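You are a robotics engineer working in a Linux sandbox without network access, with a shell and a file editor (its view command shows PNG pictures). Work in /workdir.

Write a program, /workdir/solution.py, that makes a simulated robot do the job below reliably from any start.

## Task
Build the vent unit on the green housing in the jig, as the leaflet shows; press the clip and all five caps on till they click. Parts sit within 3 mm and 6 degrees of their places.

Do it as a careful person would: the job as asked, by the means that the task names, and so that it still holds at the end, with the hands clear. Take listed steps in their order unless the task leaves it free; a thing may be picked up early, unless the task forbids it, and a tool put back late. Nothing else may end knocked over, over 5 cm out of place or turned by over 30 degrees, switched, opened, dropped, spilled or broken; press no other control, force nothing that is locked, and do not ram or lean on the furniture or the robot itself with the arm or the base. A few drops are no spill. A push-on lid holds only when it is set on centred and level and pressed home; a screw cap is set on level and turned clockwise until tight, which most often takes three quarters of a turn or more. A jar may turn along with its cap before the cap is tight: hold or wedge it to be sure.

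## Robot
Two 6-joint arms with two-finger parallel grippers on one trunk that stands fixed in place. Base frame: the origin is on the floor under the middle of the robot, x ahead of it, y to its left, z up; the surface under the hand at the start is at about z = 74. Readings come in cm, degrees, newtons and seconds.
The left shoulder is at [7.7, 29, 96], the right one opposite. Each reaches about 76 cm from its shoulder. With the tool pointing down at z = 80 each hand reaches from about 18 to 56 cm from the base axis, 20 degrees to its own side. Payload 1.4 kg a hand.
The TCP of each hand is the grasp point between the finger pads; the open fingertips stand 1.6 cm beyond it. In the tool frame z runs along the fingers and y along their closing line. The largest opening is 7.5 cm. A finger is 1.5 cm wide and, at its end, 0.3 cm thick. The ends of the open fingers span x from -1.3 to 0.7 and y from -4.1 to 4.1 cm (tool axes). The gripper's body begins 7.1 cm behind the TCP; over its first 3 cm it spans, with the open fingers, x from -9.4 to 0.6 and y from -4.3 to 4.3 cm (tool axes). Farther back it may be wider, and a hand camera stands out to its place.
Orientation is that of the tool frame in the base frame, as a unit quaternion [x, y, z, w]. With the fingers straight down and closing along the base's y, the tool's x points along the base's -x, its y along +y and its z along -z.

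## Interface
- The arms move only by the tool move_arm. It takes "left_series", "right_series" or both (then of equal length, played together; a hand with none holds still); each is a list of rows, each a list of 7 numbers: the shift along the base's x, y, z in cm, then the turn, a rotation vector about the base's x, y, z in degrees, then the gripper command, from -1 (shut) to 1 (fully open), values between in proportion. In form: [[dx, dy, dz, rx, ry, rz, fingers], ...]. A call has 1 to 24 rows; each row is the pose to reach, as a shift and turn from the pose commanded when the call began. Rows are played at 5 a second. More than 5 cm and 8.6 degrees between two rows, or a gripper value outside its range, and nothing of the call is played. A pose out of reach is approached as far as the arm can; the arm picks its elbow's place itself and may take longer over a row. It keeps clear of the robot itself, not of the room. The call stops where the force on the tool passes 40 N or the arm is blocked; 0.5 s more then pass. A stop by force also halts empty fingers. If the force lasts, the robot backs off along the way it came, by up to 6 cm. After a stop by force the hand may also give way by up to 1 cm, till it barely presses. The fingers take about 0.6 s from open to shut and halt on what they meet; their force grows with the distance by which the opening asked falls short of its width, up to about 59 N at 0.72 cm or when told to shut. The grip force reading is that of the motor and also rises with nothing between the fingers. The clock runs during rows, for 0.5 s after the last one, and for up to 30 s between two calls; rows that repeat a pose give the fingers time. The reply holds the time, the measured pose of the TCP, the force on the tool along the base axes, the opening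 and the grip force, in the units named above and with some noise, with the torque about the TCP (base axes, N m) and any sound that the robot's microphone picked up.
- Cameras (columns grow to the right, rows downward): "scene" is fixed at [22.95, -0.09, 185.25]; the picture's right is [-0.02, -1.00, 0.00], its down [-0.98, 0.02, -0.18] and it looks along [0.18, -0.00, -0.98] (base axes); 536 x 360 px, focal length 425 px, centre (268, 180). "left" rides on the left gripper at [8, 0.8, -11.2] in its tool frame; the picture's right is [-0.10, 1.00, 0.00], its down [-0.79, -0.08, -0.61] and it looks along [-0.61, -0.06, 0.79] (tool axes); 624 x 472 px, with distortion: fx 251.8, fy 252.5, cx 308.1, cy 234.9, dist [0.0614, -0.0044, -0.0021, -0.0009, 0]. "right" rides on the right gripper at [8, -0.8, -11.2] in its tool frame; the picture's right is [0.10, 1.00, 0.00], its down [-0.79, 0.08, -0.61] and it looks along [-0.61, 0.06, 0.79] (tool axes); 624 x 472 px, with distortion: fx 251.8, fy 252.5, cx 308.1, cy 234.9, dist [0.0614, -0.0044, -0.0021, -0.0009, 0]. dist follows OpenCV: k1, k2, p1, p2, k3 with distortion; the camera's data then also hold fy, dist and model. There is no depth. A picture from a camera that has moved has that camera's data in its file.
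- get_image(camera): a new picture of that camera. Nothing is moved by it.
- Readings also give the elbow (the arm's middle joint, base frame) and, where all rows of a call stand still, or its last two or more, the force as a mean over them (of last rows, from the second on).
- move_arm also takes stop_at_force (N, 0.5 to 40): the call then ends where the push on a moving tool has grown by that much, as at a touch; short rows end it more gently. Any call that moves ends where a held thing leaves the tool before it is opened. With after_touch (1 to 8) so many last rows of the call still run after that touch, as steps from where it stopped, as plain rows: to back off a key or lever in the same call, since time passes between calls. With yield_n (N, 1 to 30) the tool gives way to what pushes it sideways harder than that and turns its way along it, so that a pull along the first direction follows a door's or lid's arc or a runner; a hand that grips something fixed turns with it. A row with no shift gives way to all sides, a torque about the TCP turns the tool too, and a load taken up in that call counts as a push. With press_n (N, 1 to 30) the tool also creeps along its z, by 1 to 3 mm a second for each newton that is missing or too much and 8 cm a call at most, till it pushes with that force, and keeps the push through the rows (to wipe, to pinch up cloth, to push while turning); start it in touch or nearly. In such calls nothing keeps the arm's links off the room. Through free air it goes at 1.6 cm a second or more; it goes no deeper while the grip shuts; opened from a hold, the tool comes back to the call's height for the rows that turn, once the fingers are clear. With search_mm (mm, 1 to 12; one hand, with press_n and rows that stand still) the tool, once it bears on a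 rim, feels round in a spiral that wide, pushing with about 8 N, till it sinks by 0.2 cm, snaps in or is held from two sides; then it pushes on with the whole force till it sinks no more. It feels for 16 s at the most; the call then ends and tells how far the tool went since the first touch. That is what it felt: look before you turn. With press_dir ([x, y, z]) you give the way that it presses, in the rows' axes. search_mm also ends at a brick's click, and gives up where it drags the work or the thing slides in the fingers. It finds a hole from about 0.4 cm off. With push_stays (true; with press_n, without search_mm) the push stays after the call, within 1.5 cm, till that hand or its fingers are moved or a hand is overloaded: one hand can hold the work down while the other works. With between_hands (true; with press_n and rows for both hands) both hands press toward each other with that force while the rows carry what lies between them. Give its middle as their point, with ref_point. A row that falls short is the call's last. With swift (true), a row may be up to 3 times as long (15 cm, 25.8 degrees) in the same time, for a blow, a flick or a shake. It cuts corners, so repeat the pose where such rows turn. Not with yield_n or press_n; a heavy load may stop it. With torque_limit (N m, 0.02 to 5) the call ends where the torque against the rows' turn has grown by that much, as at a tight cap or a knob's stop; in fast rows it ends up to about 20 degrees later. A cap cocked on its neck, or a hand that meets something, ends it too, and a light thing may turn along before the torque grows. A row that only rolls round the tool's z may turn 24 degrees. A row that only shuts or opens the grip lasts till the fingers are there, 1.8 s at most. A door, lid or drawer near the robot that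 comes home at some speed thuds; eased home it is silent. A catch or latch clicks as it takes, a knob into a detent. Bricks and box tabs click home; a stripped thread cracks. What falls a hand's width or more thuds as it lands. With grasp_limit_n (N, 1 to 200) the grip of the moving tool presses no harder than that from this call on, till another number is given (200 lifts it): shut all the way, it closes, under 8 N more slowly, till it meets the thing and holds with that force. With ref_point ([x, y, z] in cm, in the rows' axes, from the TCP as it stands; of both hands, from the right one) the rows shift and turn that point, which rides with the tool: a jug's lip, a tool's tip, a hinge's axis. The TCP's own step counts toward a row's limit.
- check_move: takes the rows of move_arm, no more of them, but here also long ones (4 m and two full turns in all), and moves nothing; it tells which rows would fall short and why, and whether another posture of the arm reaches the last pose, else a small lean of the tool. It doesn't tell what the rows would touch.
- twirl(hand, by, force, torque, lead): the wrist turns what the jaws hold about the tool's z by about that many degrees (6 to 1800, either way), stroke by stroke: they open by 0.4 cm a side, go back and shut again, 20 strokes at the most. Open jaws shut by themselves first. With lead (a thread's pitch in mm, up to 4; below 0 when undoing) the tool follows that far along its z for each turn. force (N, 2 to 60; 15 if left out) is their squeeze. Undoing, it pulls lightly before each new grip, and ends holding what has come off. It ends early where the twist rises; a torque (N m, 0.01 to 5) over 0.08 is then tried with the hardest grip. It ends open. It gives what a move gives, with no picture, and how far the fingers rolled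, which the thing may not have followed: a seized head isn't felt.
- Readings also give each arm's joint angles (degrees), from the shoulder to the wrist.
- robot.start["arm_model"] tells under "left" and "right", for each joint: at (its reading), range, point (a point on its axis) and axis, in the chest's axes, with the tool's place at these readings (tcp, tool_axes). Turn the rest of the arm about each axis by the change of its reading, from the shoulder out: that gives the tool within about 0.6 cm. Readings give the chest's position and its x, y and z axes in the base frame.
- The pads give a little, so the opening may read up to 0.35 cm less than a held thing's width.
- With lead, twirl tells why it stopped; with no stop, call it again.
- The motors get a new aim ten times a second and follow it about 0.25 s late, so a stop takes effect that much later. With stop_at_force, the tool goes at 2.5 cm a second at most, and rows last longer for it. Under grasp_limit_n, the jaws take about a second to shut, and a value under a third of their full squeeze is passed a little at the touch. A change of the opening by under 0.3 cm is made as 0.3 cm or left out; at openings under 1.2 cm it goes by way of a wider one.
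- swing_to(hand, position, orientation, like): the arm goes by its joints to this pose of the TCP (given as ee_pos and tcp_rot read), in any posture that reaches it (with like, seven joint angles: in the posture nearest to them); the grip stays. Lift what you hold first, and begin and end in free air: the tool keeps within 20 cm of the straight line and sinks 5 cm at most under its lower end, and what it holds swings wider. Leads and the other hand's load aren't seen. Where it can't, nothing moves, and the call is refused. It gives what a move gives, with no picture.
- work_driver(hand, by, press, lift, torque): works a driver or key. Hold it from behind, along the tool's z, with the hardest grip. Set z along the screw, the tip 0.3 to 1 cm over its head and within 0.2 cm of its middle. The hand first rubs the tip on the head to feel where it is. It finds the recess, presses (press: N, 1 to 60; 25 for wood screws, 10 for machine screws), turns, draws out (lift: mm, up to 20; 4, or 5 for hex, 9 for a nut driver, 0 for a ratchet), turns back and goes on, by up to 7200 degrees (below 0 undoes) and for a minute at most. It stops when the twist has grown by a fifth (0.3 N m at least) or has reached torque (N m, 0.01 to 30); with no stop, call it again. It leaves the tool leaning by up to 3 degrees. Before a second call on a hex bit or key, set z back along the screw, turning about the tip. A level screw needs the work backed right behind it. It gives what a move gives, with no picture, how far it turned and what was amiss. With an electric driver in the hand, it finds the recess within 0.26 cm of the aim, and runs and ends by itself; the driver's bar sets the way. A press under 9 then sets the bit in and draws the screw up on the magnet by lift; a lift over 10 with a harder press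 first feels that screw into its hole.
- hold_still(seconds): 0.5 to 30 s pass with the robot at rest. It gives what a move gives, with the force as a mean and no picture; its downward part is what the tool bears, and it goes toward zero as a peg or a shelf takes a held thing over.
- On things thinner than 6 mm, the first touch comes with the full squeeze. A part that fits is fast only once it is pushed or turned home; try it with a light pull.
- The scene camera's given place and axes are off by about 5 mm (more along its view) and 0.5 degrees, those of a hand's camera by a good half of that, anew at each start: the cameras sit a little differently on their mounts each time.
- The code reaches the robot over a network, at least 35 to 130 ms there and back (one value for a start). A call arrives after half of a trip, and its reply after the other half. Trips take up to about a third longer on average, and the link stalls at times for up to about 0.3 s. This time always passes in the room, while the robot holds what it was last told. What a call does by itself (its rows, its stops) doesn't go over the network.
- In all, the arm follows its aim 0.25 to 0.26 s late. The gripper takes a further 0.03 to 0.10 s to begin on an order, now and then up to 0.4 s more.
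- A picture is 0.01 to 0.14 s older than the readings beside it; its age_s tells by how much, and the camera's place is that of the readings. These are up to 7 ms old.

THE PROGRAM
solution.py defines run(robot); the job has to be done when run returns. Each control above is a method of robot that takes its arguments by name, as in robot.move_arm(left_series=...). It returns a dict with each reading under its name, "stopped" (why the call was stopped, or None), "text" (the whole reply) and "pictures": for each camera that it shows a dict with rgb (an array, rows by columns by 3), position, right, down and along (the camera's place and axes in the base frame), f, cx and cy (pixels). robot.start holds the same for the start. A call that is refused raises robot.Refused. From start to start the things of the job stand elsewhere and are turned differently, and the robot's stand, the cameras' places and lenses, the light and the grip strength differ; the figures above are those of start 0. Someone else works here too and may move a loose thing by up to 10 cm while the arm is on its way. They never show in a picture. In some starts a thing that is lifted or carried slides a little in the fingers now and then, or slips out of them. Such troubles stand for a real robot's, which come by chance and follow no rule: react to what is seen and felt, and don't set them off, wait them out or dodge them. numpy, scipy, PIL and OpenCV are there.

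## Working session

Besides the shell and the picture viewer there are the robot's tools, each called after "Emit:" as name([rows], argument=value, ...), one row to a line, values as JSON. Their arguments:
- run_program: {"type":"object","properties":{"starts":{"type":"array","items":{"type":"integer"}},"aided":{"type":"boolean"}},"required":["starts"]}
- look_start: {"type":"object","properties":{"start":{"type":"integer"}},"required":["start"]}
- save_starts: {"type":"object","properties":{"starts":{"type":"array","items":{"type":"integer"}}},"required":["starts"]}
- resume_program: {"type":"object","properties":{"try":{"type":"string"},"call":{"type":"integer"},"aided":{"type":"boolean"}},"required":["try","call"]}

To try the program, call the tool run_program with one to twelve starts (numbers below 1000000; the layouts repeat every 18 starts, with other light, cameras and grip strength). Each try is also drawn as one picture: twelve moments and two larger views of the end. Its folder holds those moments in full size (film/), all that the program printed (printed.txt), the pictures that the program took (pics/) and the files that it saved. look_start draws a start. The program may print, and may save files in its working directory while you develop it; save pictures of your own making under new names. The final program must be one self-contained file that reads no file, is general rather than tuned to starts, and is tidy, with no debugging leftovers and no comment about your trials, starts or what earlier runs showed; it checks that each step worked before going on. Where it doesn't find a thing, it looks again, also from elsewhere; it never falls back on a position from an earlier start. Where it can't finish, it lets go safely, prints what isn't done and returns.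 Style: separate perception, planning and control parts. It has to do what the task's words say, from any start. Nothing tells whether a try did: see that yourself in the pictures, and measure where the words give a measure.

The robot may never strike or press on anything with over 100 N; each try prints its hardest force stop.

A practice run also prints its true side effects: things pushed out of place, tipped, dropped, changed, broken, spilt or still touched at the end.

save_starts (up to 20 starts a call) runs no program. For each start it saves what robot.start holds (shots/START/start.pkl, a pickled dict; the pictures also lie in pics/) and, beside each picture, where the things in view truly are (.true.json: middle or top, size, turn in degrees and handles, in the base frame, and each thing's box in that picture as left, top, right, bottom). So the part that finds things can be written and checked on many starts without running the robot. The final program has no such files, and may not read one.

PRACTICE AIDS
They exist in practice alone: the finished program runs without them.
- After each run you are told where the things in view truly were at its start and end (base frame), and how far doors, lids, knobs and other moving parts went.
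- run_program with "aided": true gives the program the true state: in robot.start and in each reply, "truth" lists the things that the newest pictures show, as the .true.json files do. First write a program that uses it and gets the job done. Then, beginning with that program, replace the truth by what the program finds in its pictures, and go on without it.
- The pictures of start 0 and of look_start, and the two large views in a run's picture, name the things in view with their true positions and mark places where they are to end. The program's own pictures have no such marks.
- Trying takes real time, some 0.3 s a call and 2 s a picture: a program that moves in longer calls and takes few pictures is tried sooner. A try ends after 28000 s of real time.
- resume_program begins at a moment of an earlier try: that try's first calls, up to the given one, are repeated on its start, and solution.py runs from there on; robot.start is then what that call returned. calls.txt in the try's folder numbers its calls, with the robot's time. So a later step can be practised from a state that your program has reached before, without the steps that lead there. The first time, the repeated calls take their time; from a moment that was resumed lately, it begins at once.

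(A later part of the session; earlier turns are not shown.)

```bash
cd /workdir && cat src/c_wfind.py; cat devlog.py; cat mk.py; cat build.py; cat rv.py
```

```text
# ======================================================================================
# Perception: finding the things
# ======================================================================================

TABLE_HEIGHT = 74.0
CELL = 0.4
GRID = np.stack(np.meshgrid(np.arange(-45, 90, CELL), np.arange(-75, 70, CELL), indexing="ij"), -1)
ROUGH = information_of(0.6, 0.6, 0.15, 0.3, 0.3, 4)
SLIP = information_of(0.08, 0.06, 0.3, 1.0, 3.0, 2.0)
WIDE_SLIP = information_of(0.4, 0.1, 0.5, 3.0, 10.0, 4.0)
TUMBLED = information_of(0.7, 0.7, 0.7, 20, 20, 20)
BETWEEN_VIEWS = information_of(0.15, 0.15, 0.15, 3, 3, 3)


def ring(inner, outer):
    return lambda x, y: (np.maximum(abs(x), abs(y)) >= inner) & (np.maximum(abs(x), abs(y)) < outer)


# How the larger things look from above: for each of their colours, its height and where it lies.
JIG_MARKS = ((GREEN, 1.5, ring(0, 6.3)), (METAL, 0.8, ring(8.2, 9.2)), (TABLE, 0, ring(10.2, 11.4)))
COVER_MARKS = ((GREEN, 0.3, ring(0, 6.7)), (TABLE, 0, ring(7.4, 8.6)))
RACK_MARKS = ((BLUE, RACK_TOP + FILTER.height, lambda x, y: (abs(x) < 4.2) & (abs(abs(abs(y) - 4.5) - 2.25) < 0.3)),
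              (SLATE, RACK_TOP, lambda x, y: (abs(x) < 3.5) & (abs(y) < 8.8)),
              (TABLE, 0, lambda x, y: (abs(x) < 6) & (abs(y) < 11) & ((abs(x) > 4.8) | (abs(y) > 9.6))))


class View:
    """A picture, its camera's pose, and the hand that is in front of it (in the camera's axes)."""

    def __init__(self, picture, camera, hand):
        self.picture, self.camera, self.hand = picture, camera, hand

    @cached_property
    def free(self):
        return ~self.picture.hidden_by(self.hand)

    def around(self, things):
        return self.hand + seen_from(self.camera, things + [(TABLE_TOP, np.eye(4))])

    def fit(self, shape, place, prior, others, reach):
        """Fits one thing, starting from place."""
        seen = inverse(self.camera) @ place
        fit = fit_edges(self.picture, seen, [(shape, seen)], self.around(others), prior, reach)
        return fit._replace(pose=self.camera @ fit.pose)

    def pixels_of(self, points):
        """Where points lie in the picture, and whether they are in plain view there."""
        seen = apply(inverse(self.camera), points)
        pixels = self.picture.lens.project(seen)
        shown = self.picture.lens.shows(pixels, 2) & (seen[..., 2] > 0.4 * np.linalg.norm(seen, axis=-1))
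        column, row = np.moveaxis(np.where(shown[..., None], pixels.round(), 0).astype(int), -1, 0)
        return (row, column), shown & self.free[row, column]

    def from_above(self, stuff, height):
        """For each cell of the grid at this height: 1 where it shows the stuff, -1 where not, 0 if unseen."""
        pixels, shown = self.pixels_of(np.dstack([GRID, np.full(GRID.shape[:2], height)]))
        return ((2 * self.picture.map_of(stuff)[pixels] - 1) * shown).astype(np.float32)

    def point_at(self, pixel, height):
        ray = self.camera[:3, :3] @ self.picture.lens.rays(pixel)
        return self.camera[:3, 3] + ray * (height - self.camera[2, 3]) / min(ray[2], -0.05)

    def has_table_round(self, point, kind):
        angles = np.radians(np.arange(0, 360, 15))
        pixels, shown = self.pixels_of((kind.radius + 0.7) * np.c_[np.cos(angles), np.sin(angles), 0 * angles]
                                       + point * [1, 1, 0])
        return (self.picture.map_of(TABLE)[pixels] * shown).sum() > 0.35 * shown.sum()

    def worth(self, place):
        """How well this view can tell where a thing is: the more, the nearer and the more from above."""
        sight = self.camera[:3, 3] - place[:3, 3]
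        return min(30 * sight[2] / (sight @ sight), 1.0)

    def share_of(self, stuff, shape, place):
        """The share of a thing's visible area that has this stuff's colour; None if it is out of sight."""
        seen = inverse(self.camera) @ place
        corners = self.picture.lens.project(apply(seen, list(itertools.product(*zip(shape.low, shape.high)))))
        pixels = np.stack(np.meshgrid(*np.linspace(corners.min(0), corners.max(0), 24).T), -1).reshape(-1, 2)
        pixels = pixels[self.picture.lens.shows(pixels)]
        _, met, _, index = cast([(shape, seen)] + self.hand, np.zeros(3), self.picture.lens.rays(pixels))
        pixels = pixels[(index == 0) & (met == stuff)]
        if len(pixels) < 12 or seen[2, 3] < 2:
            return None
        return float(self.picture.likeness(self.picture.colours(pixels), stuff).mean())


def match_marks(view, marks, period, table=0.0):
    """The flat pose at which marks agree best with a view, and how well (up to 1)."""
    maps = [view.from_above(stuff, table + height) for stuff, height, _ in marks]
    cells = CELL * np.stack(np.mgrid[-40:41, -40:41], -1)
    best = (None, -1.0)
    for yaw in np.arange(-period / 2, period / 2, 5.0):
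        x, y = np.moveaxis(cells @ turn([0, 0, yaw])[:2, :2], -1, 0)
        scores = sum(cv2.filter2D(seen, -1, inside(x, y) / inside(x, y).sum(), borderType=cv2.BORDER_CONSTANT)
                     for seen, (_, _, inside) in zip(maps, marks)) / len(marks)
        if scores.max() > best[1]:
            best = (flat_pose(np.r_[GRID.reshape(-1, 2)[scores.argmax()], table], yaw), float(scores.max()))
    return best


def level(place, height):
    return flat_pose([place[0, 3], place[1, 3], height], yaw_of(place))


def find_by_marks(view, marks, period, things_at, others, shifts=(0,)):
    """Finds a larger thing; things_at gives its shapes for a pose.  Returns its pose and a score, or None.

    shifts are steps along its y by which it could be mistaken.
    """
    if view.picture.map_of(marks[0][0]).sum() < 150:
        return None
    place, score = match_marks(view, marks, period)
    if score < 0.3:
        return None
    starts = [inverse(view.camera) @ place @ pose([0, shift, 0]) for shift in shifts]
    fits = [fit_edges(view.picture, seen, things_at(seen), view.around(others), ROUGH, 8) for seen in starts]
    fit = max(fits, key=lambda fit: fit.support * (len(fit.edges.points) > 80))
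    if fit.support < 0.5 or len(fit.edges.points) <= 80:
        return None
    return level(view.camera @ fit.pose, 0), fit.support * score * view.worth(place)


def filter_places(rack):
    return [rack @ pose([0, y, RACK_TOP]) for y in RACK_SLOTS]


def find_rack(view, bench):
    def things_at(rack):
        return [(RACK, rack)] + [(FILTER.shape, place) for place in filter_places(rack)]

    return find_by_marks(view, RACK_MARKS, 180, things_at, bench.unit_things(), (0, -4.5, 4.5))


def find_cover(view, bench):
    found = find_by_marks(view, COVER_MARKS, 90, lambda place: [(COVER.shape, place)], bench.unit_things())
    return [Part(COVER, *found)] if found and np.abs(found[0][:2, 3]).max() > PLATE else []


def find_round(view, kind, bench):
    """Round parts of a kind that stand on the table: blobs of its colour and size whose outline fits."""
    mask = ((view.picture.map_of(kind.stuff) - view.picture.map_of(TABLE) > 0.4) & view.free).astype(np.uint8)
    mask = cv2.morphologyEx(mask, cv2.MORPH_OPEN, np.ones((2, 2), np.uint8))
    _, _, sizes, middles = cv2.connectedComponentsWithStats(mask)
    fixed, found = bench.unit_things() + ([] if bench.rack is None else [(RACK, bench.rack)]), []
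    for area, middle in zip(sizes[1:, cv2.CC_STAT_AREA], middles[1:]):
        point = view.point_at(middle, min(kind.height / 2, 0.8))
        seen = apply(inverse(view.camera), point)
        usual = np.pi * (kind.radius * view.picture.lens.focal[0]) ** 2 * np.linalg.norm(seen) / seen[2] ** 3
        if not 0.25 < area / usual < 3.5 or usual < 30 or not bench.is_open_table(point):
            continue
        fit = view.fit(kind.shape, pose([point[0], point[1], 0]), ROUGH, fixed, 8 if kind is FAN else 5)
        share = view.share_of(kind.stuff, kind.shape, fit.pose) or 0
        if fit.support > 0.6 and share > 0.4 and len(fit.edges.points) > 15 and view.has_table_round(point, kind):
            found.append(Part(kind, pose([*fit.pose[:2, 3], 0]), fit.support * share * view.worth(fit.pose)))
    return found


def find_parts(view, kind, bench):
    if kind is COVER:
        return find_cover(view, bench)
    if kind is not FILTER:
        return find_round(view, kind, bench)
    places = [] if bench.rack is None else filter_places(bench.rack)
    return [Part(FILTER, place, 1.0) for place in places if (view.share_of(BLUE, FILTER.shape, place) or 0) > 0.3]


def merge_sightings(sightings, known):
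    """The likeliest parts among sightings from several views, as many as are lacking beside the known ones."""
    groups = []
    for seen in sorted(sightings, key=lambda part: -part.score):
        same = [group for group in groups if group.kind is seen.kind and gap_between(group.pose, seen.pose) < 1.2]
        if same:
            same[0].score += seen.score
        else:
            groups.append(Part(seen.kind, seen.pose, seen.score))
    chosen = list(known)
    for group in sorted(groups, key=lambda part: -part.score):
        taken = any(gap_between(group.pose, part.pose) < (4 if part.kind is FAN else 1.2) for part in chosen)
        if not taken and sum(part.kind is group.kind for part in chosen) < group.kind.count:
            chosen.append(group)
    return chosen[len(known):]


def strange_spots(view, kind, bench):
    """The middles of patches that have a kind's colours, where no known thing accounts for them."""
    picture, rays = view.picture, view.picture.grid(2)
    things = seen_from(view.camera, bench.things() + [(TABLE_TOP, pose(UP))])
    depth, stuff = (a.reshape(rays.shape[:2]) for a in cast(things, np.zeros(3), rays.reshape(-1, 3))[:2])
    stuff[stuff == ANY] = SLATE
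    known = np.max([picture.map_of(s)[::2, ::2] * cv2.dilate((stuff == s).astype(np.uint8), np.ones((5, 5), np.uint8))
                    for s in np.unique(stuff)], 0)
    main, other = ((picture.map_of(s)[::2, ::2] - known > 0.4) & view.free[::2, ::2] & (depth < 60)
                   for s in (kind.stuff, PLEATS if kind is FILTER else kind.stuff))
    count, labels = cv2.connectedComponents(cv2.dilate((main | other).astype(np.uint8), np.ones((3, 3), np.uint8)))
    spots = []
    for patch in ((labels == label) & (main | other) for label in range(1, count)):
        area = np.square(2 * depth[patch] / picture.lens.focal[0]) @ rays[patch][:, 2] ** 3
        if 0.5 < area < 12 * kind.radius ** 2 and (patch & main).sum() > 6:
            middle = cv2.minAreaRect(2 * np.argwhere(patch)[:, ::-1].astype(np.float32))[0]
            ground = np.median(apply(view.camera, rays[patch] * depth[patch][:, None])[:, 2])
            spots.append(view.point_at(middle, ground + min(kind.height / 2, 0.8)))
    return [spot for spot in spots if not bench.is_walled_off(spot)]


def attitudes_of(kind):
    """Turns of a part, of which one is near to any way in which it may have come to rest."""
    if kind is FILTER:
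        return [turn([0, 0, yaw]) @ turn([tilt, 0, 0]) for tilt in (0, 50, 90, 130) for yaw in range(0, 180, 18)]
    if not kind.small:
        return [turn([0, 0, yaw]) for yaw in range(0, kind.period + 1, 10)]
    return [turn([0, 0, yaw]) @ turn([0, tilt, 0]) for tilt, count in ((0, 1), (45, 6), (90, 10), (135, 6), (180, 1))
            for yaw in np.arange(count) * 360 / count]


def trace(views, kind, place, bench):
    """Fits a part to several views in turn.  Its score is the number of edges borne out, less those that are not."""
    information, score = TUMBLED, 0
    for view in views:
        fit = view.fit(kind.shape, place, information, bench.things(), 8 if kind.small else 16)
        if fit.score > 0.5 and (view.share_of(kind.stuff, kind.shape, fit.pose) or 0) > 0.25:
            place, score = fit.pose, score + len(fit.edges.points) * (2 * fit.score - 1)
            information = np.linalg.inv(np.linalg.inv(fit.information) + np.linalg.inv(BETWEEN_VIEWS))
    return Part(kind, place, score, fallen=True)


def find_fallen(views, kind, middle, bench):
    """A part that is new, in any attitude, whose middle is near this point; None if these views don't show one."""
    best = max((trace(views, kind, pose(middle, axes) @ pose(-kind.middle), bench) for axes in attitudes_of(kind)),
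               key=attrgetter("score"))
    known = any(np.linalg.norm(part.middle() - best.middle()) < 1.1 for part in bench.loose + bench.fitted
                if part.kind is kind)
    return best if best.score > 14 * len(views) and not known else None


def settled(part, bench):
    """What a part that has been found in any attitude comes down to: it may stand in its place after all."""
    kind, place = part.kind, part.pose
    if kind in (FILTER, DAMPER) and tilt_of(place) > 90:
        place = place @ pose(kind.height * UP, turn([180, 0, 0]))
    if kind is FILTER and tilt_of(place) > 45:
        return Part(FLAT_FILTER, place @ flat_pose([0, 0, 0], 180 * (place[2, 1] > 0)) @ inverse(LAID), fallen=True)
    if kind is FILTER:
        slots = [] if bench.rack is None else filter_places(bench.rack)
        slots = [slot for slot in slots if np.linalg.norm((slot - place)[:3, 3]) < 0.9 and tilt_of(place) < 10]
        return Part(kind, slots[0]) if slots else Part(kind, place, fallen=True)
    if bench.is_on_table(part):
        place = shifted(place, -kind.shape.lowest(place) * UP)
        if tilt_of(place) < (25 if kind.small else 3):
            return Part(kind, level(pose(apply(place, kind.middle), place[:3, :3]), 0))
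    return Part(kind, place, fallen=True)


def find_walls(views):
    """Points on the front of what stands up white behind the jig, such as the leaflet."""
    white, table = (sum(view.from_above(stuff, 0) > 0.3 for view in views) for stuff in (WHITE, TABLE))
    blocked = ((white > 1) & (table == 0) & (GRID[..., 0] > PLATE + 5)).astype(np.uint8)
    blocked = cv2.morphologyEx(blocked, cv2.MORPH_OPEN, np.ones((7, 7), np.uint8))
    depth = CELL * cv2.distanceTransform(cv2.dilate(blocked, np.ones((3, 3), np.uint8)), cv2.DIST_L2, 3)[::3, ::3]
    near = (depth > 0) & (depth < 6)
    return np.c_[GRID[::3, ::3][near], 4 * depth[near]]


def find_off_table(views):
    """Points, at the table's height, that aren't known to be on it."""
    table = (sum(view.from_above(TABLE, 0) > 0.3 for view in views) > 0).astype(np.uint8)
    return GRID[::2, ::2][cv2.morphologyEx(table, cv2.MORPH_CLOSE, np.ones((15, 15), np.uint8))[::2, ::2] == 0]


def guess_jig(scene, hand_views):
    """The jig's pose in the base frame, roughly, from views whose cameras are given in that frame."""
    place, score = match_marks(scene, JIG_MARKS, 90, TABLE_HEIGHT)
    others = [match_marks(view, JIG_MARKS, 90, TABLE_HEIGHT) for view in hand_views]
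    return max([(place, 2 * score if score > 0.42 else 0)] + others, key=lambda found: found[1])[0]


def find_camera(view, bench, doubt):
    """Where a view's camera truly is, from the jig and the cover; doubt is how many degrees it may be off."""
    things = seen_from(view.camera, bench.unit_things())
    marks = [thing for thing in things if thing[0] in (JIG, COVER.shape)]
    others = [thing for thing in things if thing[0] not in (JIG, COVER.shape)]
    start = rough_turn(view.picture, things, view.hand, doubt) if doubt > 2 else np.zeros(6)
    spread = min(doubt, 4)
    prior = information_of(*[0.15 + spread / 3] * 3, *[spread] * 3)
    others += view.around(bench.table_things())
    fit = fit_edges(view.picture, np.eye(4), marks, others, prior, 5 + 2 * spread, start)
    return fit._replace(pose=view.camera @ inverse(fit.pose))


def find_load(view, mount, load, bench):
    """How a part sits in the fingers: the fit of its hinge, in the tool's axes."""
    back = inverse(mount)
    others = view.hand[:1] + View(view.picture, view.camera, []).around(bench.things())
    things = [(load.kind.shape, back @ load.taken)]
    depth = np.r_[load.doubt * unit((load.taken - mount)[:3, 3]) @ load.hinge[:3, :3], 0, 0, 0]
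    tries = [(SLIP, load.slip, 8), (SLIP, np.zeros(6), 16), (SLIP, np.array([0, 0, -0.5, 0, 0, 0]), 16)]
    tries += [(WIDE_SLIP, np.array([along, 0, along, 0, pitch, 0]), 16)
              for along, pitch in ((0, 0), (0, 12), (0, -12), (0.4, 0), (-0.4, 0), (-0.8, 0), (0, 25), (0, -25))]

    def merit(fit):
        slip = step_between(back @ load.hinge, fit.pose)
        return (fit.score + fit.support) / 2 - 0.015 * abs(slip[4]) - 0.1 * np.linalg.norm(slip[:3])

    fit = None
    for prior, start, reach in tries:
        prior = np.linalg.inv(np.linalg.inv(prior) + np.outer(depth, depth))
        other = fit_edges(view.picture, back @ load.hinge, things, others, prior, reach, start)
        if fit is None or merit(other) > merit(fit) + 0.05:
            fit = other
        if fit.score > 0.8:
            break
    return fit._replace(pose=mount @ fit.pose)


def sits_well(view, part, bench):
    """Whether a view shows a fitted part on its place, all the way down and level.  A filter has to show its face."""
    if part.kind is FILTER and abs(unit(apply(inverse(part.pose), view.camera[:3, 3]))[1]) < 0.2:
        return False
    fit = view.fit(part.kind.shape, part.pose, information_of(0.1, 0.1, 0.5, 3, 3, 1), bench.things(part), 8)
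    step = step_between(part.pose, fit.pose)
    note('  fitted %.2f' % fit.support, step)  #dev
    return fit.support > 0.45 and fit.score > 0.55 and np.abs(step[:3]).max() < 0.35 and np.abs(step[3:]).max() < 3


def find_mount(picture, mount, opening):
    """The camera's true pose on the tool, from how it sees the fingers."""
    tool, prior = inverse(mount), information_of(0.25, 0.25, 0.3, 0.2, 0.2, 0.2)
    starts = [np.r_[shift, 0, 0, 0] for shift in [np.zeros(3), *(0.35 * np.eye(3)), *(-0.35 * np.eye(3))]]
    fits = [fit_edges(picture, tool, [(hand_shape(opening), tool)], [], prior, 8, start) for start in starts]
    best = max(fits, key=lambda fit: fit.support)
    return inverse(best.pose), best.support


import pickle, time, base64, zlib, traceback, os
np.set_printoptions(precision=2, suppress=True, linewidth=170)
DEV = dict(views=[], moves=[], fits=[], notes=[], states={}, n=0, calls=0, t=0)
NAME=lambda k: 'flat' if k is FLAT_FILTER else k.name
def note(*a):
    t=' '.join(('%.2f'%x if isinstance(x,float) else str(x)) for x in a); DEV['notes'].append('[c%d p%d t%.0f] '%(DEV['calls'],DEV['n'],DEV['t'])+t)
class Proxy:
    def __init__(s, robot): s._r = robot; s.start = robot.start; s.Refused = robot.Refused
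    def __getattr__(s, name):
        f = getattr(s._r, name)
        def call(**k):
            DEV['calls'] += 1
            try: r = f(**k)
            except s.Refused as e: note('REFUSED', name, e); raise
            DEV['t'] = r.get('t', DEV['t'])
            if 'truth' in r and r['truth']: DEV['truth'] = r['truth']
            if name != 'get_image':
                extra = [l for l in r['text'].split('\n') if not l.startswith(('t:','left_','right_','chest','left joints','right joints')) and 'stops so far' not in l]
                if extra: note('    reply', name, ' | '.join(extra)[:330])
            return r
        return call
_look = Arm.look
def look(self):
    v = _look(self); DEV['n'] += 1; v.picture.n = DEV['n']
    DEV['views'].append(dict(n=DEV['n'], side=self.side, png=cv2.imencode('.png', v.picture.rgb.astype(np.uint8))[1], lens=v.picture.lens.__dict__, given=v.picture.given,
        camera=v.camera, anchored=v.camera, joints=self.joints, opening=self.opening, mount=self.mount, load=self.load and (NAME(self.load.kind), self.load.pose), taken=self.load and self.load.taken, call=DEV['calls'], bench=bench_state(), truth=DEV.get('truth')))
    return v
Arm.look = look
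_learn = Arm.learn
def learn(self, camera, information):
    _learn(self, camera, information); DEV['views'][-1]['anchored'] = camera
Arm.learn = learn
def bench_state():
    b = DEV['job'].bench
    return dict(loose=[(NAME(p.kind),p.pose) for p in b.loose], fallen=[p.fallen for p in b.loose], fitted=[(p.kind.name,p.pose) for p in b.fitted], rack=b.rack)
_play = Arm.play
def play(self, rows, **o):
    before = self.joints, self.aim; r = _play(self, rows, **o)
    DEV['moves'].append(dict(call=DEV['calls'], side=self.side, rows=np.array(rows), before=before, joints=self.joints, options=o, grip=self.grip, tool=self.tool(), reply={k:v for k,v in r.items() if k!='pictures'}))
    return r
Arm.play = play
_fit = fit_edges
def fit_edges(picture, pivot, things, others, prior, reach, start=np.zeros(6)):
    f = _fit(picture, pivot, things, others, prior, reach, start); e = f.edges
    if hasattr(picture,'n'):
        name = 'jig' if things[0][0] is JIG else ([k.name for k in KINDS+(FLAT_FILTER,) if k.shape is things[0][0]]+['other'])[0]
        DEV['fits'].append(dict(n=picture.n, name=name, support=f.support, step=step_between(pivot,f.pose), uv=picture.lens.project(e.points).astype(np.float32), w=e.weights.astype(np.float32), miss=e.misses(np.eye(4)).astype(np.float32) if len(e.points) else [], pose=f.pose))
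    return f
_init = Job.__init__
def init(self, robot):
    DEV['job'] = self; _init(self, robot)
Job.__init__ = init
_fill = Job.fill
def fill(self, seat):
    k = [s is seat for s in SEATS].index(True); plain = lambda o, *no: {a: (list(b) if isinstance(b, list) else b) for a, b in o.__dict__.items() if a not in no}
    DEV['states'][k] = dict(call=DEV['calls'], seat=k, bench=bench_state(), rest=plain(self.bench, 'loose', 'fitted'), active=self.active.side,
        arms=[(plain(a, 'robot', 'chain', 'calibration', 'first_picture'), plain(a.chain), plain(a.calibration, 'chain')) for a in self.arms])
    note('=== seat', k); return _fill(self, seat)
Job.fill = fill
def restored(robot, S):
    def make(cls, d): o = cls.__new__(cls); o.__dict__.update(d); return o
    KN = dict({k.name: k for k in KINDS}, flat=FLAT_FILTER); job = make(Job, dict(robot=robot, bench=Bench(), arms=[])); job.bench.__dict__.update(S['rest']); DEV['job'] = job
    job.bench.loose, job.bench.fitted = ([Part(KN[n], T) for n, T in S['bench'][w]] for w in ('loose', 'fitted'))
    for p, f in zip(job.bench.loose, S['bench'].get('fallen', [])): p.fallen = f
    for a, c, k in S['arms']:
        arm = make(Arm, dict(dict(clicked=False, drag=.5), **a)); arm.robot = robot; arm.chain = make(Chain, c); arm.calibration = make(Calibration, k); arm.calibration.chain = arm.chain; job.arms.append(arm)
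    job.active = [a for a in job.arms if a.side == S['active']][0]; DEV['calls'] = S['call']
    return job
def dump(robot):
    job = DEV['job']
    DEV['start'] = {k:v for k,v in robot.start.items() if k!='pictures'}
    DEV['cal'] = {a.side:(a.calibration.base,a.calibration.errors,a.mount) for a in job.arms}
    DEV['walls'] = job.bench.walls; DEV['off'] = job.bench.off_table; DEV['bench']=bench_state(); DEV.pop('job')
    pickle.dump(DEV, open('log.pkl','wb')); open('notes.txt','w').write('\n'.join(DEV['notes'])+'\n')
"""mk.py [RUN SEAT [LAST]] : dev build, optionally resuming"""
import sys,build,pickle,glob,base64,zlib
build.lib(); state='';last=99
if len(sys.argv)>2:
    run=sorted(glob.glob(f'/workdir/runs/{sys.argv[1]}*'))[0]; S=pickle.load(open(run+'/log.pkl','rb'))['states'][int(sys.argv[2])]
    state=base64.b64encode(zlib.compress(pickle.dumps(S))).decode(); print('resume',run.split('/')[-1],'call',S['call'])
    if len(sys.argv)>3: last=int(sys.argv[3])
elif len(sys.argv)==2: last=int(sys.argv[1])
open('solution.py','w').write(build.text()+'\n\n'+open('devlog.py').read()+f'\nSTATE={state!r}\nLAST={last}\n'+open('x_job.py').read())
import glob,sys,re
def source(): return ''.join(open(f).read() for f in sorted(glob.glob('/workdir/src/*.py')))
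def text(): return ''.join(l for l in source().splitlines(True) if not l.rstrip().endswith('#final'))
def final():
    t=''.join(re.sub(r'\s+#final$','',l.rstrip('\n'))+'\n' for l in source().splitlines(True) if not l.rstrip().endswith('#dev'))
    t=re.sub(r'\n{4,}','\n\n\n',t); t=re.sub(r'\n\n\n(?= )','\n\n',t)
    return t.rstrip()+'\n'
def lib(): open('/workdir/lib.py','w').write(text()+'\ndef note(*a): pass\n')
if __name__=='__main__':
    lib()
    if sys.argv[1:]==['final']: open('/workdir/solution.py','w').write(final())
"""review helpers: python3 rv.py RUN first last [crop]"""
from dv import *
import json,sys,glob
HOUS={**{s:(51.8,5.3) for s in(0,3,5,11,16)},**{s:(41.8,15.3) for s in(1,2,6,9,14)},4:(56.8,.3),**{s:(51.8,10.3) for s in(7,8,10)},12:(51.8,.3),13:(51.8,.3),15:(46.8,15.3),17:(51.8,15.3)}
KN=dict({k.name:k for k in KINDS},flat=FLAT_FILTER)
def load(run):
    run=sorted(glob.glob(f'/workdir/runs/{run}*'))[0]; return pickle.load(open(run+'/log.pkl','rb'))
def pic_of(v):
    rgb=cv2.imdecode(v['png'],1); l=v['lens']; G=v['given']
    return Picture(dict(rgb=rgb,f=l['focal'][0],fy=l['focal'][1],cx=l['centre'][0]+.5,cy=l['centre'][1]+.5,dist=[l[k] for k in('k1','k2','p1','p2','k3')],position=G[:3,3],right=G[:3,0],down=G[:3,1],along=G[:3,2]))
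def view_of(v,anchored=True):
    op=v['opening']
    th=[(hand_shape(op),np.eye(4))]+([(KN[v['load'][0]].shape,v['load'][1])] if v['load'] else [])
    return View(pic_of(v),v['anchored'] if anchored else v['camera'],seen_from(v['mount'],th))
def bench_of(b,D=None):
    B=Bench(); B.loose=[Part(KN[n],T) for n,T in b['loose']]; B.fitted=[Part(KN[n],T) for n,T in b['fitted']]; B.rack=b['rack']
    if D: B.walls=D['walls']; B.off_table=D['off']
    return B
def overlay(D,n,box=None,s=1,dots=True):
    v=D['views'][n-1]; im=gam(cv2.imdecode(v['png'],1)[...,::-1].copy()); im=cv2.resize(im,None,fx=s,fy=s,interpolation=cv2.INTER_CUBIC)
    for f in D['fits'] if dots else []:
        if f['n']==n and (f['support']>.3 or f['name']=='jig'):
            for p,w,r in zip(f['uv'],f['w'],f['miss']):
                c=(0,255,255) if w>.2 and abs(r)<.7 else (0,0,255) if w>.2 else (255,0,255)
                cv2.circle(im,tuple(int(x) for x in np.round(((p+.5)*s-.5)*8)),6 if s<2 else 8,c,-1,cv2.LINE_AA,3)
    im=cv2.rotate(im,cv2.ROTATE_180)
    return im if box is None else im[box[1]*s:box[3]*s,box[0]*s:box[2]*s]
def sheet(D,ns,box=None,s=1,cols=4,scale=1,dots=True):
    mont([overlay(D,n,box,s,dots) for n in ns],cols,'/workdir/v/m.png',scale,['p%d c%d %s'%(n,D['views'][n-1]['call'],D['views'][n-1]['side'][0]) for n in ns])
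def truth(s):
    T=json.load(open(f'/workdir/shots/{s%18}/pics/000_scene.true.json'))['things']
    for h in('left','right'):
        for t in json.load(open(f'/workdir/shots/{s%18}/pics/000_{h}.true.json'))['things']:
            if not any(t['centre']==u['centre'] for u in T): T.append(t)
    return [(t['name'],np.array(t['centre'][:2])-HOUS[s%18]) for t in T]
def make(cls,d): o=cls.__new__(cls); o.__dict__.update(d); return o
def arms_of(S):
    arms=[]
    for a,c,k in S['arms']:
        arm=make(Arm,a); arm.chain=make(Chain,c); arm.calibration=make(Calibration,k); arm.calibration.chain=arm.chain; arm.correction=np.eye(4); arms.append(arm)
    return arms
if __name__=='__main__':
    D=load(sys.argv[1]); ns=[int(x) for x in sys.argv[2].split(',')] if ',' in sys.argv[2] else list(range(int(sys.argv[2]),min(int(sys.argv[3]),len(D['views']))+1))
    m=sys.argv[-1]
    if m=='c': sheet(D,ns,(190,170,430,370),2,3 if len(ns)<=9 else 4,1 if len(ns)<=9 else .8)
    elif m=='p': sheet(D,ns,(190,170,430,370),2,3 if len(ns)<=9 else 4,1 if len(ns)<=9 else .8,False)
    else: sheet(D,ns,None,1,4 if len(ns)>6 else 3 if len(ns)>4 else 2,.62 if len(ns)>6 else .8 if len(ns)>4 else 1)
```

```bash
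cd /workdir && cat src/g_job.py
```

```text
# ======================================================================================
# The job
# ======================================================================================

# Views of the jig for calibration: distance, lean and twist.
JIG_VIEWS = ((36, 10, 0), (28, 25, 30), (24, 0, -30), (21, 20, 0))
# Points that an arm looks at to find the parts: ahead of its foot, and toward the other arm.
TABLE_VIEWS = ((56, 18), (54, -8), (30, -10), (27, 20))
# Views round the point where a part was lost: distance, lean and twist.  Leans and twists for a close look at it.
SEARCHES = ((30, 0, 0), (40, 15, 0), (24, -15, 40), (24, -15, -40))
INSPECTIONS = ((10, 40), (-10, 0), (10, -40))
# How far an arm gives, unseen by its readings, at a light touch.
GIVE = 0.03
# Pushes, in newtons, with which a part is pressed on.
PUSHES = (7, 12, 16, 20, 25, 30, 35)
# By how much the goes at a seat aim beside it: along the hand's heading, and across.
SHIFTS = ((0, 0), (0, 0), (0.13, 0), (-0.13, 0), (0, 0.13), (0, -0.13))


class Stuck(Exception):
    """The job can't be finished."""


class Job:
    """Finds the things, and fits the parts one after the other."""

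    def __init__(self, robot):
        self.robot, self.bench = robot, Bench()
        self.arms = [Arm(robot, side) for side in ("left", "right")]
        scene = Picture(robot.start["pictures"]["scene"])
        jig = guess_jig(View(scene, scene.given, []),
                        [View(arm.first_picture, arm.first_picture.given, arm.hand()) for arm in self.arms])
        for arm in self.arms:
            arm.calibration = Calibration(arm.chain, inverse(jig), arm.mount)
        self.active, self.shifts = None, None

    # ---- Getting about

    def beside(self, arm, ahead, inward, height=0.0):
        """A point given from an arm's foot: ahead, and toward the other arm."""
        foot = arm.chain.points[0]
        point = apply(arm.calibration.base, [foot[0] + ahead, foot[1] - np.sign(foot[1]) * inward, foot[2]])
        return np.r_[point[:2], height]

    def park(self, arm):
        place = self.beside(arm, 22, -6, 24)
        tool = pose(place, hand_axes(heading_of(place - arm.foot()), 0))
        arm.travel(Obstacles(self.bench), arm.solve(tool, margin=MARGIN)[0])

    def send(self, arm, joints, without=None):
        """Takes an arm somewhere, once the other is out of its way."""
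        for other in self.arms:
            if other is not arm and self.active is not arm:
                self.park(other)
        self.active = arm
        arm.travel(Obstacles(self.bench, without), joints)

    def view_of(self, arm, point, distance, lean, twist=0.0):
        joints = plan_view(arm, Obstacles(self.bench), point, distance, lean, twist)
        if joints is None:
            return None
        self.send(arm, joints)
        return arm.look()

    # ---- Finding the things

    def anchor(self, arm, view, doubt):
        """Corrects a view's camera, and the arm's calibration, by the jig in it.  Tells whether that worked."""
        fit = find_camera(view, self.bench, doubt)
        if fit.support < (0.5 if doubt > 2 else 0.3) or len(fit.edges.points) < 60:
            return False
        view.camera = fit.pose
        arm.learn(fit.pose, fit.information)
        return True

    def calibrate(self, arm):
        views = []
        for distance, lean, twist in JIG_VIEWS * 2:
            view = self.view_of(arm, 2 * UP, distance, lean, twist)
            if view is None:
                continue
            if self.anchor(arm, view, 5 if views else 10):
                views.append(view)
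            elif not views:
                place, score = match_marks(view, JIG_MARKS, 90)
                if score > 0.35:
                    arm.calibration.base = inverse(place) @ arm.calibration.base
            if len(views) == len(JIG_VIEWS):
                return views
        raise Trouble("the %s hand's camera can't make out the jig" % arm.side)

    def take_stock(self, views):
        """Adds to the bench what these views show of the things that are lacking."""
        bench = self.bench
        if bench.rack is None:
            found = [rack for rack in (find_rack(view, bench) for view in views) if rack]
            bench.rack = max(found, key=lambda rack: rack[1])[0] if found else None
        sightings = [part for kind in bench.missing() for view in views for part in find_parts(view, kind, bench)]
        bench.loose += merge_sightings(sightings, bench.loose + bench.fitted)

    def table_spots(self, arm, distance):
        return [(arm, self.beside(arm, ahead, inward), distance, 25 if ahead > 40 else 0)
                for ahead, inward in TABLE_VIEWS]

    def survey(self):
        views = []
        for arm in self.arms[::-1]:
            views += self.calibrate(arm)
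            views += filter(None, (self.view_of(*spot) for spot in self.table_spots(arm, 38)))
        self.bench.walls, self.bench.off_table = find_walls(views), find_off_table(views)
        self.take_stock(views)

    def close_view(self, arm, point, distance, lean, twist=0.0):
        """A view of a point; near the jig, its camera is corrected by that."""
        view = self.view_of(arm, point, distance, lean, twist)
        if view and np.linalg.norm(point[:2]) < 17:
            self.anchor(arm, view, 2)
        return view

    def inspect(self, guess):
        """Looks at a part from both sides to tell how it lies.  None if it can't be made out."""
        middle = guess.middle()
        arm = min(self.arms, key=lambda arm: np.linalg.norm(middle - arm.foot()) - 12 * (arm is self.active))
        views = list(filter(None, (self.close_view(arm, middle, 20, lean, twist) for lean, twist in INSPECTIONS)))
        part = find_fallen(views, guess.kind, middle, self.bench) if views else None
        note('  inspect', middle, len(views), part and ('score %.0f' % part.score, part.middle(), part.pose[:3, 2]))  #dev
        return part and settled(part, self.bench)

    def sightings(self, view, kind, point):
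        """Parts of a kind, not known before, that a view leads to: first those that stand, then the fallen ones."""
        if self.bench.rack is None:
            self.take_stock([view])
        for guess in merge_sightings(find_parts(view, kind, self.bench), self.bench.loose + self.bench.fitted):
            yield self.inspect(guess) or guess
        spots = sorted(strange_spots(view, kind, self.bench), key=lambda spot: np.linalg.norm(spot - point))
        for guess in filter(None, (find_fallen([view], kind, spot, self.bench) for spot in spots[:6])):
            yield self.inspect(guess)

    def search(self, kind, point=None):
        """Looks for one more part of a kind: round a point, then all over the table, and then from nearer by."""
        spots = [spot for distance in (38, 27) for arm in self.arms for spot in self.table_spots(arm, distance)]
        if point is None:
            point = np.zeros(3)
        else:
            spots[:0] = [(self.active, point * [1, 1, 0], *view) for view in SEARCHES]
        for view in filter(None, (self.close_view(*spot) for spot in spots)):
            for part in filter(None, self.sightings(view, kind, point)):
                note('  found', part.kind.name, part.fallen, part.middle(), 'tilt %.0f' % tilt_of(part.pose))  #dev
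                self.bench.loose.append(part)
                return

    # ---- Taking a part

    def forget(self, part, why):
        self.bench.loose.remove(part)
        return Lost(why % part.kind.name, part.pose[:3, 3])

    def measure(self, arm, part, spread, height_spread, reach):
        """Refines the pose of a loose part from a new picture.  Tells how much of its outline is to be seen."""
        view, tilt_spread = arm.look(), 2.0 if part.fallen else 0.3
        if not self.bench.is_on_table(part) and np.linalg.norm(part.middle()) < PLATE + 4:
            self.anchor(arm, view, 1)
        axes = block_diag(part.pose[:3, :3], part.pose[:3, :3])
        prior = axes.T @ information_of(spread, spread, height_spread, tilt_spread, tilt_spread, 3) @ axes
        fit = view.fit(part.kind.shape, part.pose, prior, self.bench.things(part), reach)
        note('  measure %.2f/%.2f' % (fit.support, fit.score), (fit.pose - part.pose)[:3, 3], step_between(part.pose, fit.pose)[3:])  #dev
        if fit.score > 0.55 and part.fallen:
            part.pose = fit.pose
        elif fit.score > 0.55:
            part.pose = flat_pose(fit.pose[:3, 3], yaw_of(fit.pose if part.kind.period else part.pose))
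        return fit.score

    def feel_table(self, arm, part, grasp):
        """Touches the table with the fingers on both sides of a part, and tells at what height they meet it."""
        tool = part.pose @ grasp
        touched = not arm.lower(shifted(tool, -(lowest_point(tool, arm.opening) + 1.5) * UP), TIP * UP, 0.4)
        height = lowest_point(arm.tool(), arm.opening) + GIVE
        note('  table', touched, height)  #dev
        if not touched or abs(height) > 0.6 + 0.02 * np.linalg.norm(part.pose[:2, 3]):
            raise self.forget(part, "the fingers didn't come down beside the %s")
        return height

    def come_to(self, arm, part, grasp):
        """Brings the open fingers round a part.  How far off a small part is, is told by feeling for the table."""
        kind = part.kind
        arm.ask_opening(open_for(part))
        self.send(arm, arm.solve(shifted(part.pose @ grasp, 6 * UP), margin=MARGIN)[0])
        if self.measure(arm, part, 0.8, 0.25, 16) < 0.55:
            raise self.forget(part, "the %s isn't where it was")
        sight = (part.pose - arm.camera_at(arm.joints))[:3, 3]
        tips = lowest_point(part.pose @ grasp, arm.opening) - kind.shape.lowest(part.pose)
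        arm.move_to(shifted(part.pose @ grasp, (1.6 - tips if kind.small else 0.7) * UP), 0.5)
        if kind.small and self.bench.is_on_table(part):
            rise = self.feel_table(arm, part, grasp) - kind.shape.lowest(part.pose)
            part.pose = shifted(part.pose, sight * rise / sight[2])
            arm.move_to(shifted(part.pose @ grasp, 0.1 * UP))
        if self.measure(arm, part, 0.2 if kind.small else 0.3, 0.1 if kind.small else 0.15, 8) < 0.2:
            raise self.forget(part, "the %s isn't where it was")
        arm.lower(part.pose @ pose(-0.7 * (kind is FLAT_FILTER) * UP) @ grasp, TIP * UP, 0.3, 0.15)

    def take(self, transfer):
        arm, part, kind = transfer.arm, transfer.part, transfer.part.kind
        origin = resting_place(self.arms, self.bench, part)
        self.come_to(arm, part, transfer.grasp)
        error = (arm.tool() - part.pose @ transfer.grasp)[:3, 3]  #dev
        arm.set_opening(0, grasp_limit_n=kind.squeeze)
        held = inverse(arm.tool()) @ part.pose
        note('  take', arm.side, 'lean %.0f' % (180 - tilt_of(transfer.grasp)), 'err', error, (arm.tool() - part.pose @ transfer.grasp)[:3, 3], 'open', arm.opening)  #dev
        if not arm.holds(kind):
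            arm.set_opening(open_for(part))
            raise self.forget(part, "the fingers have missed the %s")
        axis = apply(held, (kind.tips + 0.4) * UP)
        self.bench.loose.remove(part)
        arm.load = Load(part, shifted(held, [0, -axis[1], 0]), origin if part.fallen else part.pose)

    def hand_over(self, first, second):
        """One hand holds up a filter that lay flat, and lets go once the other has taken it."""
        giver, shown = first.arm, second.part
        self.take(first)
        self.send(giver, giver.solve(first.place @ inverse(giver.load.pose), margin=1)[0])
        shown.pose = giver.tool() @ giver.load.pose @ inverse(first.place) @ shown.pose
        self.bench.loose.append(shown)
        self.bench.hands, self.active = [(hand_shape(giver.opening), giver.tool())], second.arm
        try:
            self.take(second)
        except Lost as lost:
            raise Trouble(str(lost)) from None
        finally:
            self.bench.hands = []
            self.bench.loose = [part for part in self.bench.loose if part is not shown]
        giver.load = None
        giver.set_opening(open_after(FLAT_FILTER))
        giver.move_to(giver.tool() @ pose(-4 * UP))
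        self.park(giver)

    def draw_nearer(self, drag):
        """Lays a fingertip on a part and slides it over the table."""
        arm, part = drag.arm, drag.part

        def touch(height):
            return shifted(drag.touch, part.pose[:3, 3] + height * UP)

        arm.ask_opening(DRAG_OPENING)
        self.send(arm, arm.solve(touch(4), margin=MARGIN)[0])
        if self.measure(arm, part, 0.8, 0.25, 16) < 0.55:
            raise self.forget(part, "the %s isn't where it was")
        arm.move_to(touch(0.8))
        if arm.lower(touch(-1.2), drag.tip, 0.3):
            raise self.forget(part, "the fingertip has missed the %s")
        start = arm.tool()
        note('  drag from', (start - touch(0))[:3, 3], 'lean %.0f' % (180 - tilt_of(start)), 'bend %.0f' % arm.chain.bend(arm.joints))  #dev
        arm.rub([shifted(start, share * drag.pull) for share in np.linspace(0, 1, 24)], drag.tip)
        part.pose = shifted(part.pose, (arm.tool() - start)[:3, 3] * [1, 1, 0])
        arm.move_to(shifted(arm.tool(), 3 * UP))

    def let_go(self, arm):
        """Opens the fingers and lifts them off the part.  A filter that leans is first pushed upright."""
        arm.relax()
        load, arm.load = arm.load, None
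        arm.set_opening(open_after(load.kind))
        leaning = (arm.tool() @ load.pose)[:3, 2] * [1, 1, 0]
        if load.kind is FILTER and np.linalg.norm(leaning) > 0.08:
            arm.move_to(swung(arm.tool(), -0.6 * unit(leaning) - 1.7 * leaning), 0.15)
        arm.move_to(shifted(arm.tool(), 4 * UP))

    def set_down(self, arm, place):
        load = arm.load
        tool = place @ inverse(load.pose if load.kind is FILTER else load.taken)
        self.send(arm, arm.solve(shifted(tool, 2.5 * UP), margin=1)[0])
        arm.lower(shifted(tool, -1.2 * UP), load.pose[:3, 3], 0.4)
        if load.kind is FILTER:
            slot = Insertion(arm, place, RAIL_TOP)
            for radius in (0.45, 0.7):
                if slot.miss()[2] > 0.6:
                    slot.stir(spiral(radius, 1.5))
                    slot.lower(RACK_TOP - 0.6, 0.3, np.eye(4), steering=0)
        if load.fallen:
            self.bench.lost.append(place[:3, 3])
        else:
            self.bench.loose.append(Part(load.kind, level(arm.tool() @ load.pose, place[2, 3])))
        self.let_go(arm)

    # ---- Fitting a part

    def sight(self, arm):
        """Finds the unit and the held part in one picture."""
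        view = arm.look()
        before = arm.tool() @ arm.load.pose  #dev
        fit = find_load(view, arm.mount, arm.load, self.bench)
        if max(fit.score, fit.support) > 0.5 and fit.score > 0.35:
            arm.load.move_hinge(fit.pose)
            view = View(view.picture, view.camera, arm.hand())
        middle = arm.tool() @ arm.load.pose  #dev
        ok = self.anchor(arm, view, 1)  #dev
        self.anchor(arm, view, 1)  #final
        note('  load %.2f/%.2f' % (fit.support, fit.score), len(fit.edges.points), arm.load.slip, 'moved', (middle - before)[:3, 3], 'anchor', ok, (arm.tool() @ arm.load.pose - middle)[:3, 3])  #dev

    def correct_by_touch(self, arm, height, leeway):
        """The held part rests on something this high, or has sunk in by up to leeway.

        That tells how far it is along the camera's line of sight.
        """
        self.sight(arm)
        tool, load = arm.tool(), arm.load
        sight = unit((tool @ (load.pose - arm.mount))[:3, 3])
        error = height - (tool @ load.pose)[2, 3]
        note('  touch error', error, error / sight[2])  #dev
        if error < leeway and abs(error / sight[2]) < 1.1:
            load.taken, load.doubt = shifted(load.pose, tool[:3, :3].T @ sight * error / sight[2]), 0.1
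            load.move_hinge(load.hinge)

    def is_in(self, insertion):
        """Whether the held part has got down to its place; a large one has to be seen to be down all round."""
        arm, load = insertion.arm, insertion.load
        if load.kind.small or not insertion.is_down():
            return insertion.is_down()
        self.sight(arm)
        rim = load.kind.shape.high * [(1, 0, 0), (-1, 0, 0), (0, 1, 0), (0, -1, 0)]
        note('  rim', (apply(arm.tool() @ load.pose, rim) - apply(insertion.place, rim))[:, 2])  #dev
        return (apply(arm.tool() @ load.pose, rim) - apply(insertion.place, rim))[:, 2].max() < 0.5

    def line_up(self, insertion, move):
        """Brings the held part to just over the mouth of its place."""
        arm, load = insertion.arm, insertion.load
        mouth = insertion.entry + load.kind.radius * abs(move[2, 0])
        arm.move_to(insertion.tool_at(insertion.entry + 2.0, move))
        insertion.lower(mouth + 0.7, 0.45, move)
        self.sight(arm)
        if tilt_of(inverse(load.pose) @ load.taken) > 12:
            raise Trouble("the %s has turned in the fingers" % load.kind.name)
        if np.linalg.norm(step_between(arm.tool(), insertion.tool_at(mouth, move))[3:]) > 2.5:
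            arm.move_to(insertion.tool_at(mouth + 0.9, move))
        insertion.lower(mouth + 0.25, 0.15, move, tolerance=0.06, patience=0.45)
        note('  gate', insertion.where())  #dev

    def insert(self, insertion):
        """One go at putting the held part in its place.  Tells whether it has got there."""
        arm, kind = insertion.arm, insertion.load.kind
        first, searches = searches_for(kind, apply(inverse(insertion.place), arm.camera_at(arm.joints)[:3, 3]))
        self.line_up(insertion, first)
        for count, moves in enumerate([[first]] + searches):
            if count:
                if kind.small:
                    self.correct_by_touch(arm, insertion.entry, 0.4 * (count - 1))
                insertion.stir(moves)
                note('  stir', insertion.where())  #dev
            insertion.sink(moves[-1])
            note('  down', insertion.where(), arm.drag)  #dev
            if kind.clicks and not arm.clicked and insertion.miss()[2] < 0.6:
                arm.press(insertion.load.pose[:3, 3], PUSHES)
                note('  press', arm.clicked, insertion.where(), arm.opening)  #dev
                if not arm.clicked:
                    raise Trouble("the %s hasn't clicked, and may have turned in the fingers" % kind.name)
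            if arm.clicked if kind.clicks else (count or kind is not FILTER) and self.is_in(insertion):
                return True
            if insertion.is_astray(0.3):
                break
        return False

    def put(self, arm, seat, place):
        above = place @ pose((seat.entry + 2.0 - place[2, 3]) * UP)
        self.send(arm, arm.solve(above @ inverse(arm.load.pose), margin=1)[0])
        self.sight(arm)
        arm.clicked = False
        ahead = turn([0, 0, heading_of(arm.tool()[:3, 1]) - 90])
        shifts = itertools.islice(self.shifts, 2 if seat.kind is FILTER else 3)
        if not any(self.insert(Insertion(arm, shifted(place, ahead @ [*shift, 0]), seat.entry)) for shift in shifts):
            raise Trouble("the %s won't go on" % seat.kind.name)
        self.let_go(arm)

    def confirm(self, arm, part):
        """Looks whether a fitted part sits on its place: from where the hand is, and then from elsewhere."""
        views = [(arm, 0)] + [(viewer, twist) for viewer in sorted(self.arms, key=lambda other: other is not arm)
                              for twist in (35, -35)]
        for viewer, twist in views:
            view = self.view_of(viewer, part.pose[:3, 3], 22, 20, twist) if twist else arm.look()
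            if view:
                self.anchor(viewer, view, 2 if twist else 1)
                if sits_well(view, part, self.bench):
                    return
        self.bench.fitted.remove(part)
        raise Lost("the %s doesn't sit on its place" % part.kind.name, part.pose[:3, 3])

    def next_move(self, seat):
        kind = seat.kind
        while self.bench.lost:
            self.search(kind, self.bench.lost.pop())
        if not self.bench.loose_of(kind):
            self.search(kind)
        if not self.bench.loose_of(kind):
            raise Stuck("no %s is to be found" % kind.name)
        move = plan_move(self.arms, self.bench, seat)
        if move is None:
            raise Stuck("no arm can take the %s to its place" % kind.name)
        return move

    def advance(self, seat):
        """Makes one move for a seat.  Tells whether that has filled it."""
        move = self.next_move(seat)
        if isinstance(move, Drag):
            self.draw_nearer(move)
            return False
        for t in move[1:] if isinstance(move, Handover) else [move]: note(seat.kind.name, 'cost %.1f' % t.cost, t.part.pose[:2, 3], '->', t.place[:3, 3], 'tilt %.0f' % tilt_of(t.place))  #dev
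        if isinstance(move, Handover):
            self.hand_over(move.first, move.second)
            move = move.second
        else:
            self.take(move)
        if not move.seat:
            self.set_down(move.arm, move.place)
            return False
        self.put(move.arm, seat, move.place)
        self.bench.fitted.append(Part(seat.kind, seat.pose))
        if not seat.kind.clicks:
            self.confirm(move.arm, self.bench.fitted[-1])
        return True

    def free_hands(self):
        """Lifts the hand at work clear, and sets down what a hand still holds."""
        self.active.move_to(shifted(self.active.tool(), 3 * UP))
        for arm in self.arms:
            if arm.load:
                self.set_down(arm, arm.load.origin)

    def fill(self, seat):
        """Brings a part to a seat, and begins anew where a step doesn't work."""
        troubled, self.shifts = False, itertools.cycle(SHIFTS)
        for _ in range(12):
            try:
                if troubled:
                    self.free_hands()
                troubled = False
                if self.advance(seat):
                    return
            except Trouble as trouble:
                print("Beginning this step anew:", trouble)
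                note('  TROUBLE', trouble)  #dev
                troubled = True
                if isinstance(trouble, Lost):
                    self.bench.lost.append(trouble.point)
        raise Stuck("the %s can't be fitted" % seat.kind.name)

    def withdraw(self):
        """Leaves the work with empty hands, well clear of it."""
        with suppress(Trouble, self.robot.Refused):
            if any(arm.load for arm in self.arms):
                self.free_hands()
        with suppress(Trouble, self.robot.Refused):
            if self.active is not None:
                self.park(self.active)


def run(robot):
    job = Job(robot)
    try:
        job.survey()
        for seat in SEATS:
            job.fill(seat)
    except (Stuck, Trouble, robot.Refused) as why:
        print("Stopping:", why)
    job.withdraw()
    left = [seat.kind.name for seat in SEATS[len(job.bench.fitted):]]
    print("Not fitted: " + ", ".join(left) if left else "The vent unit is built; the clip and all five caps clicked.")
```

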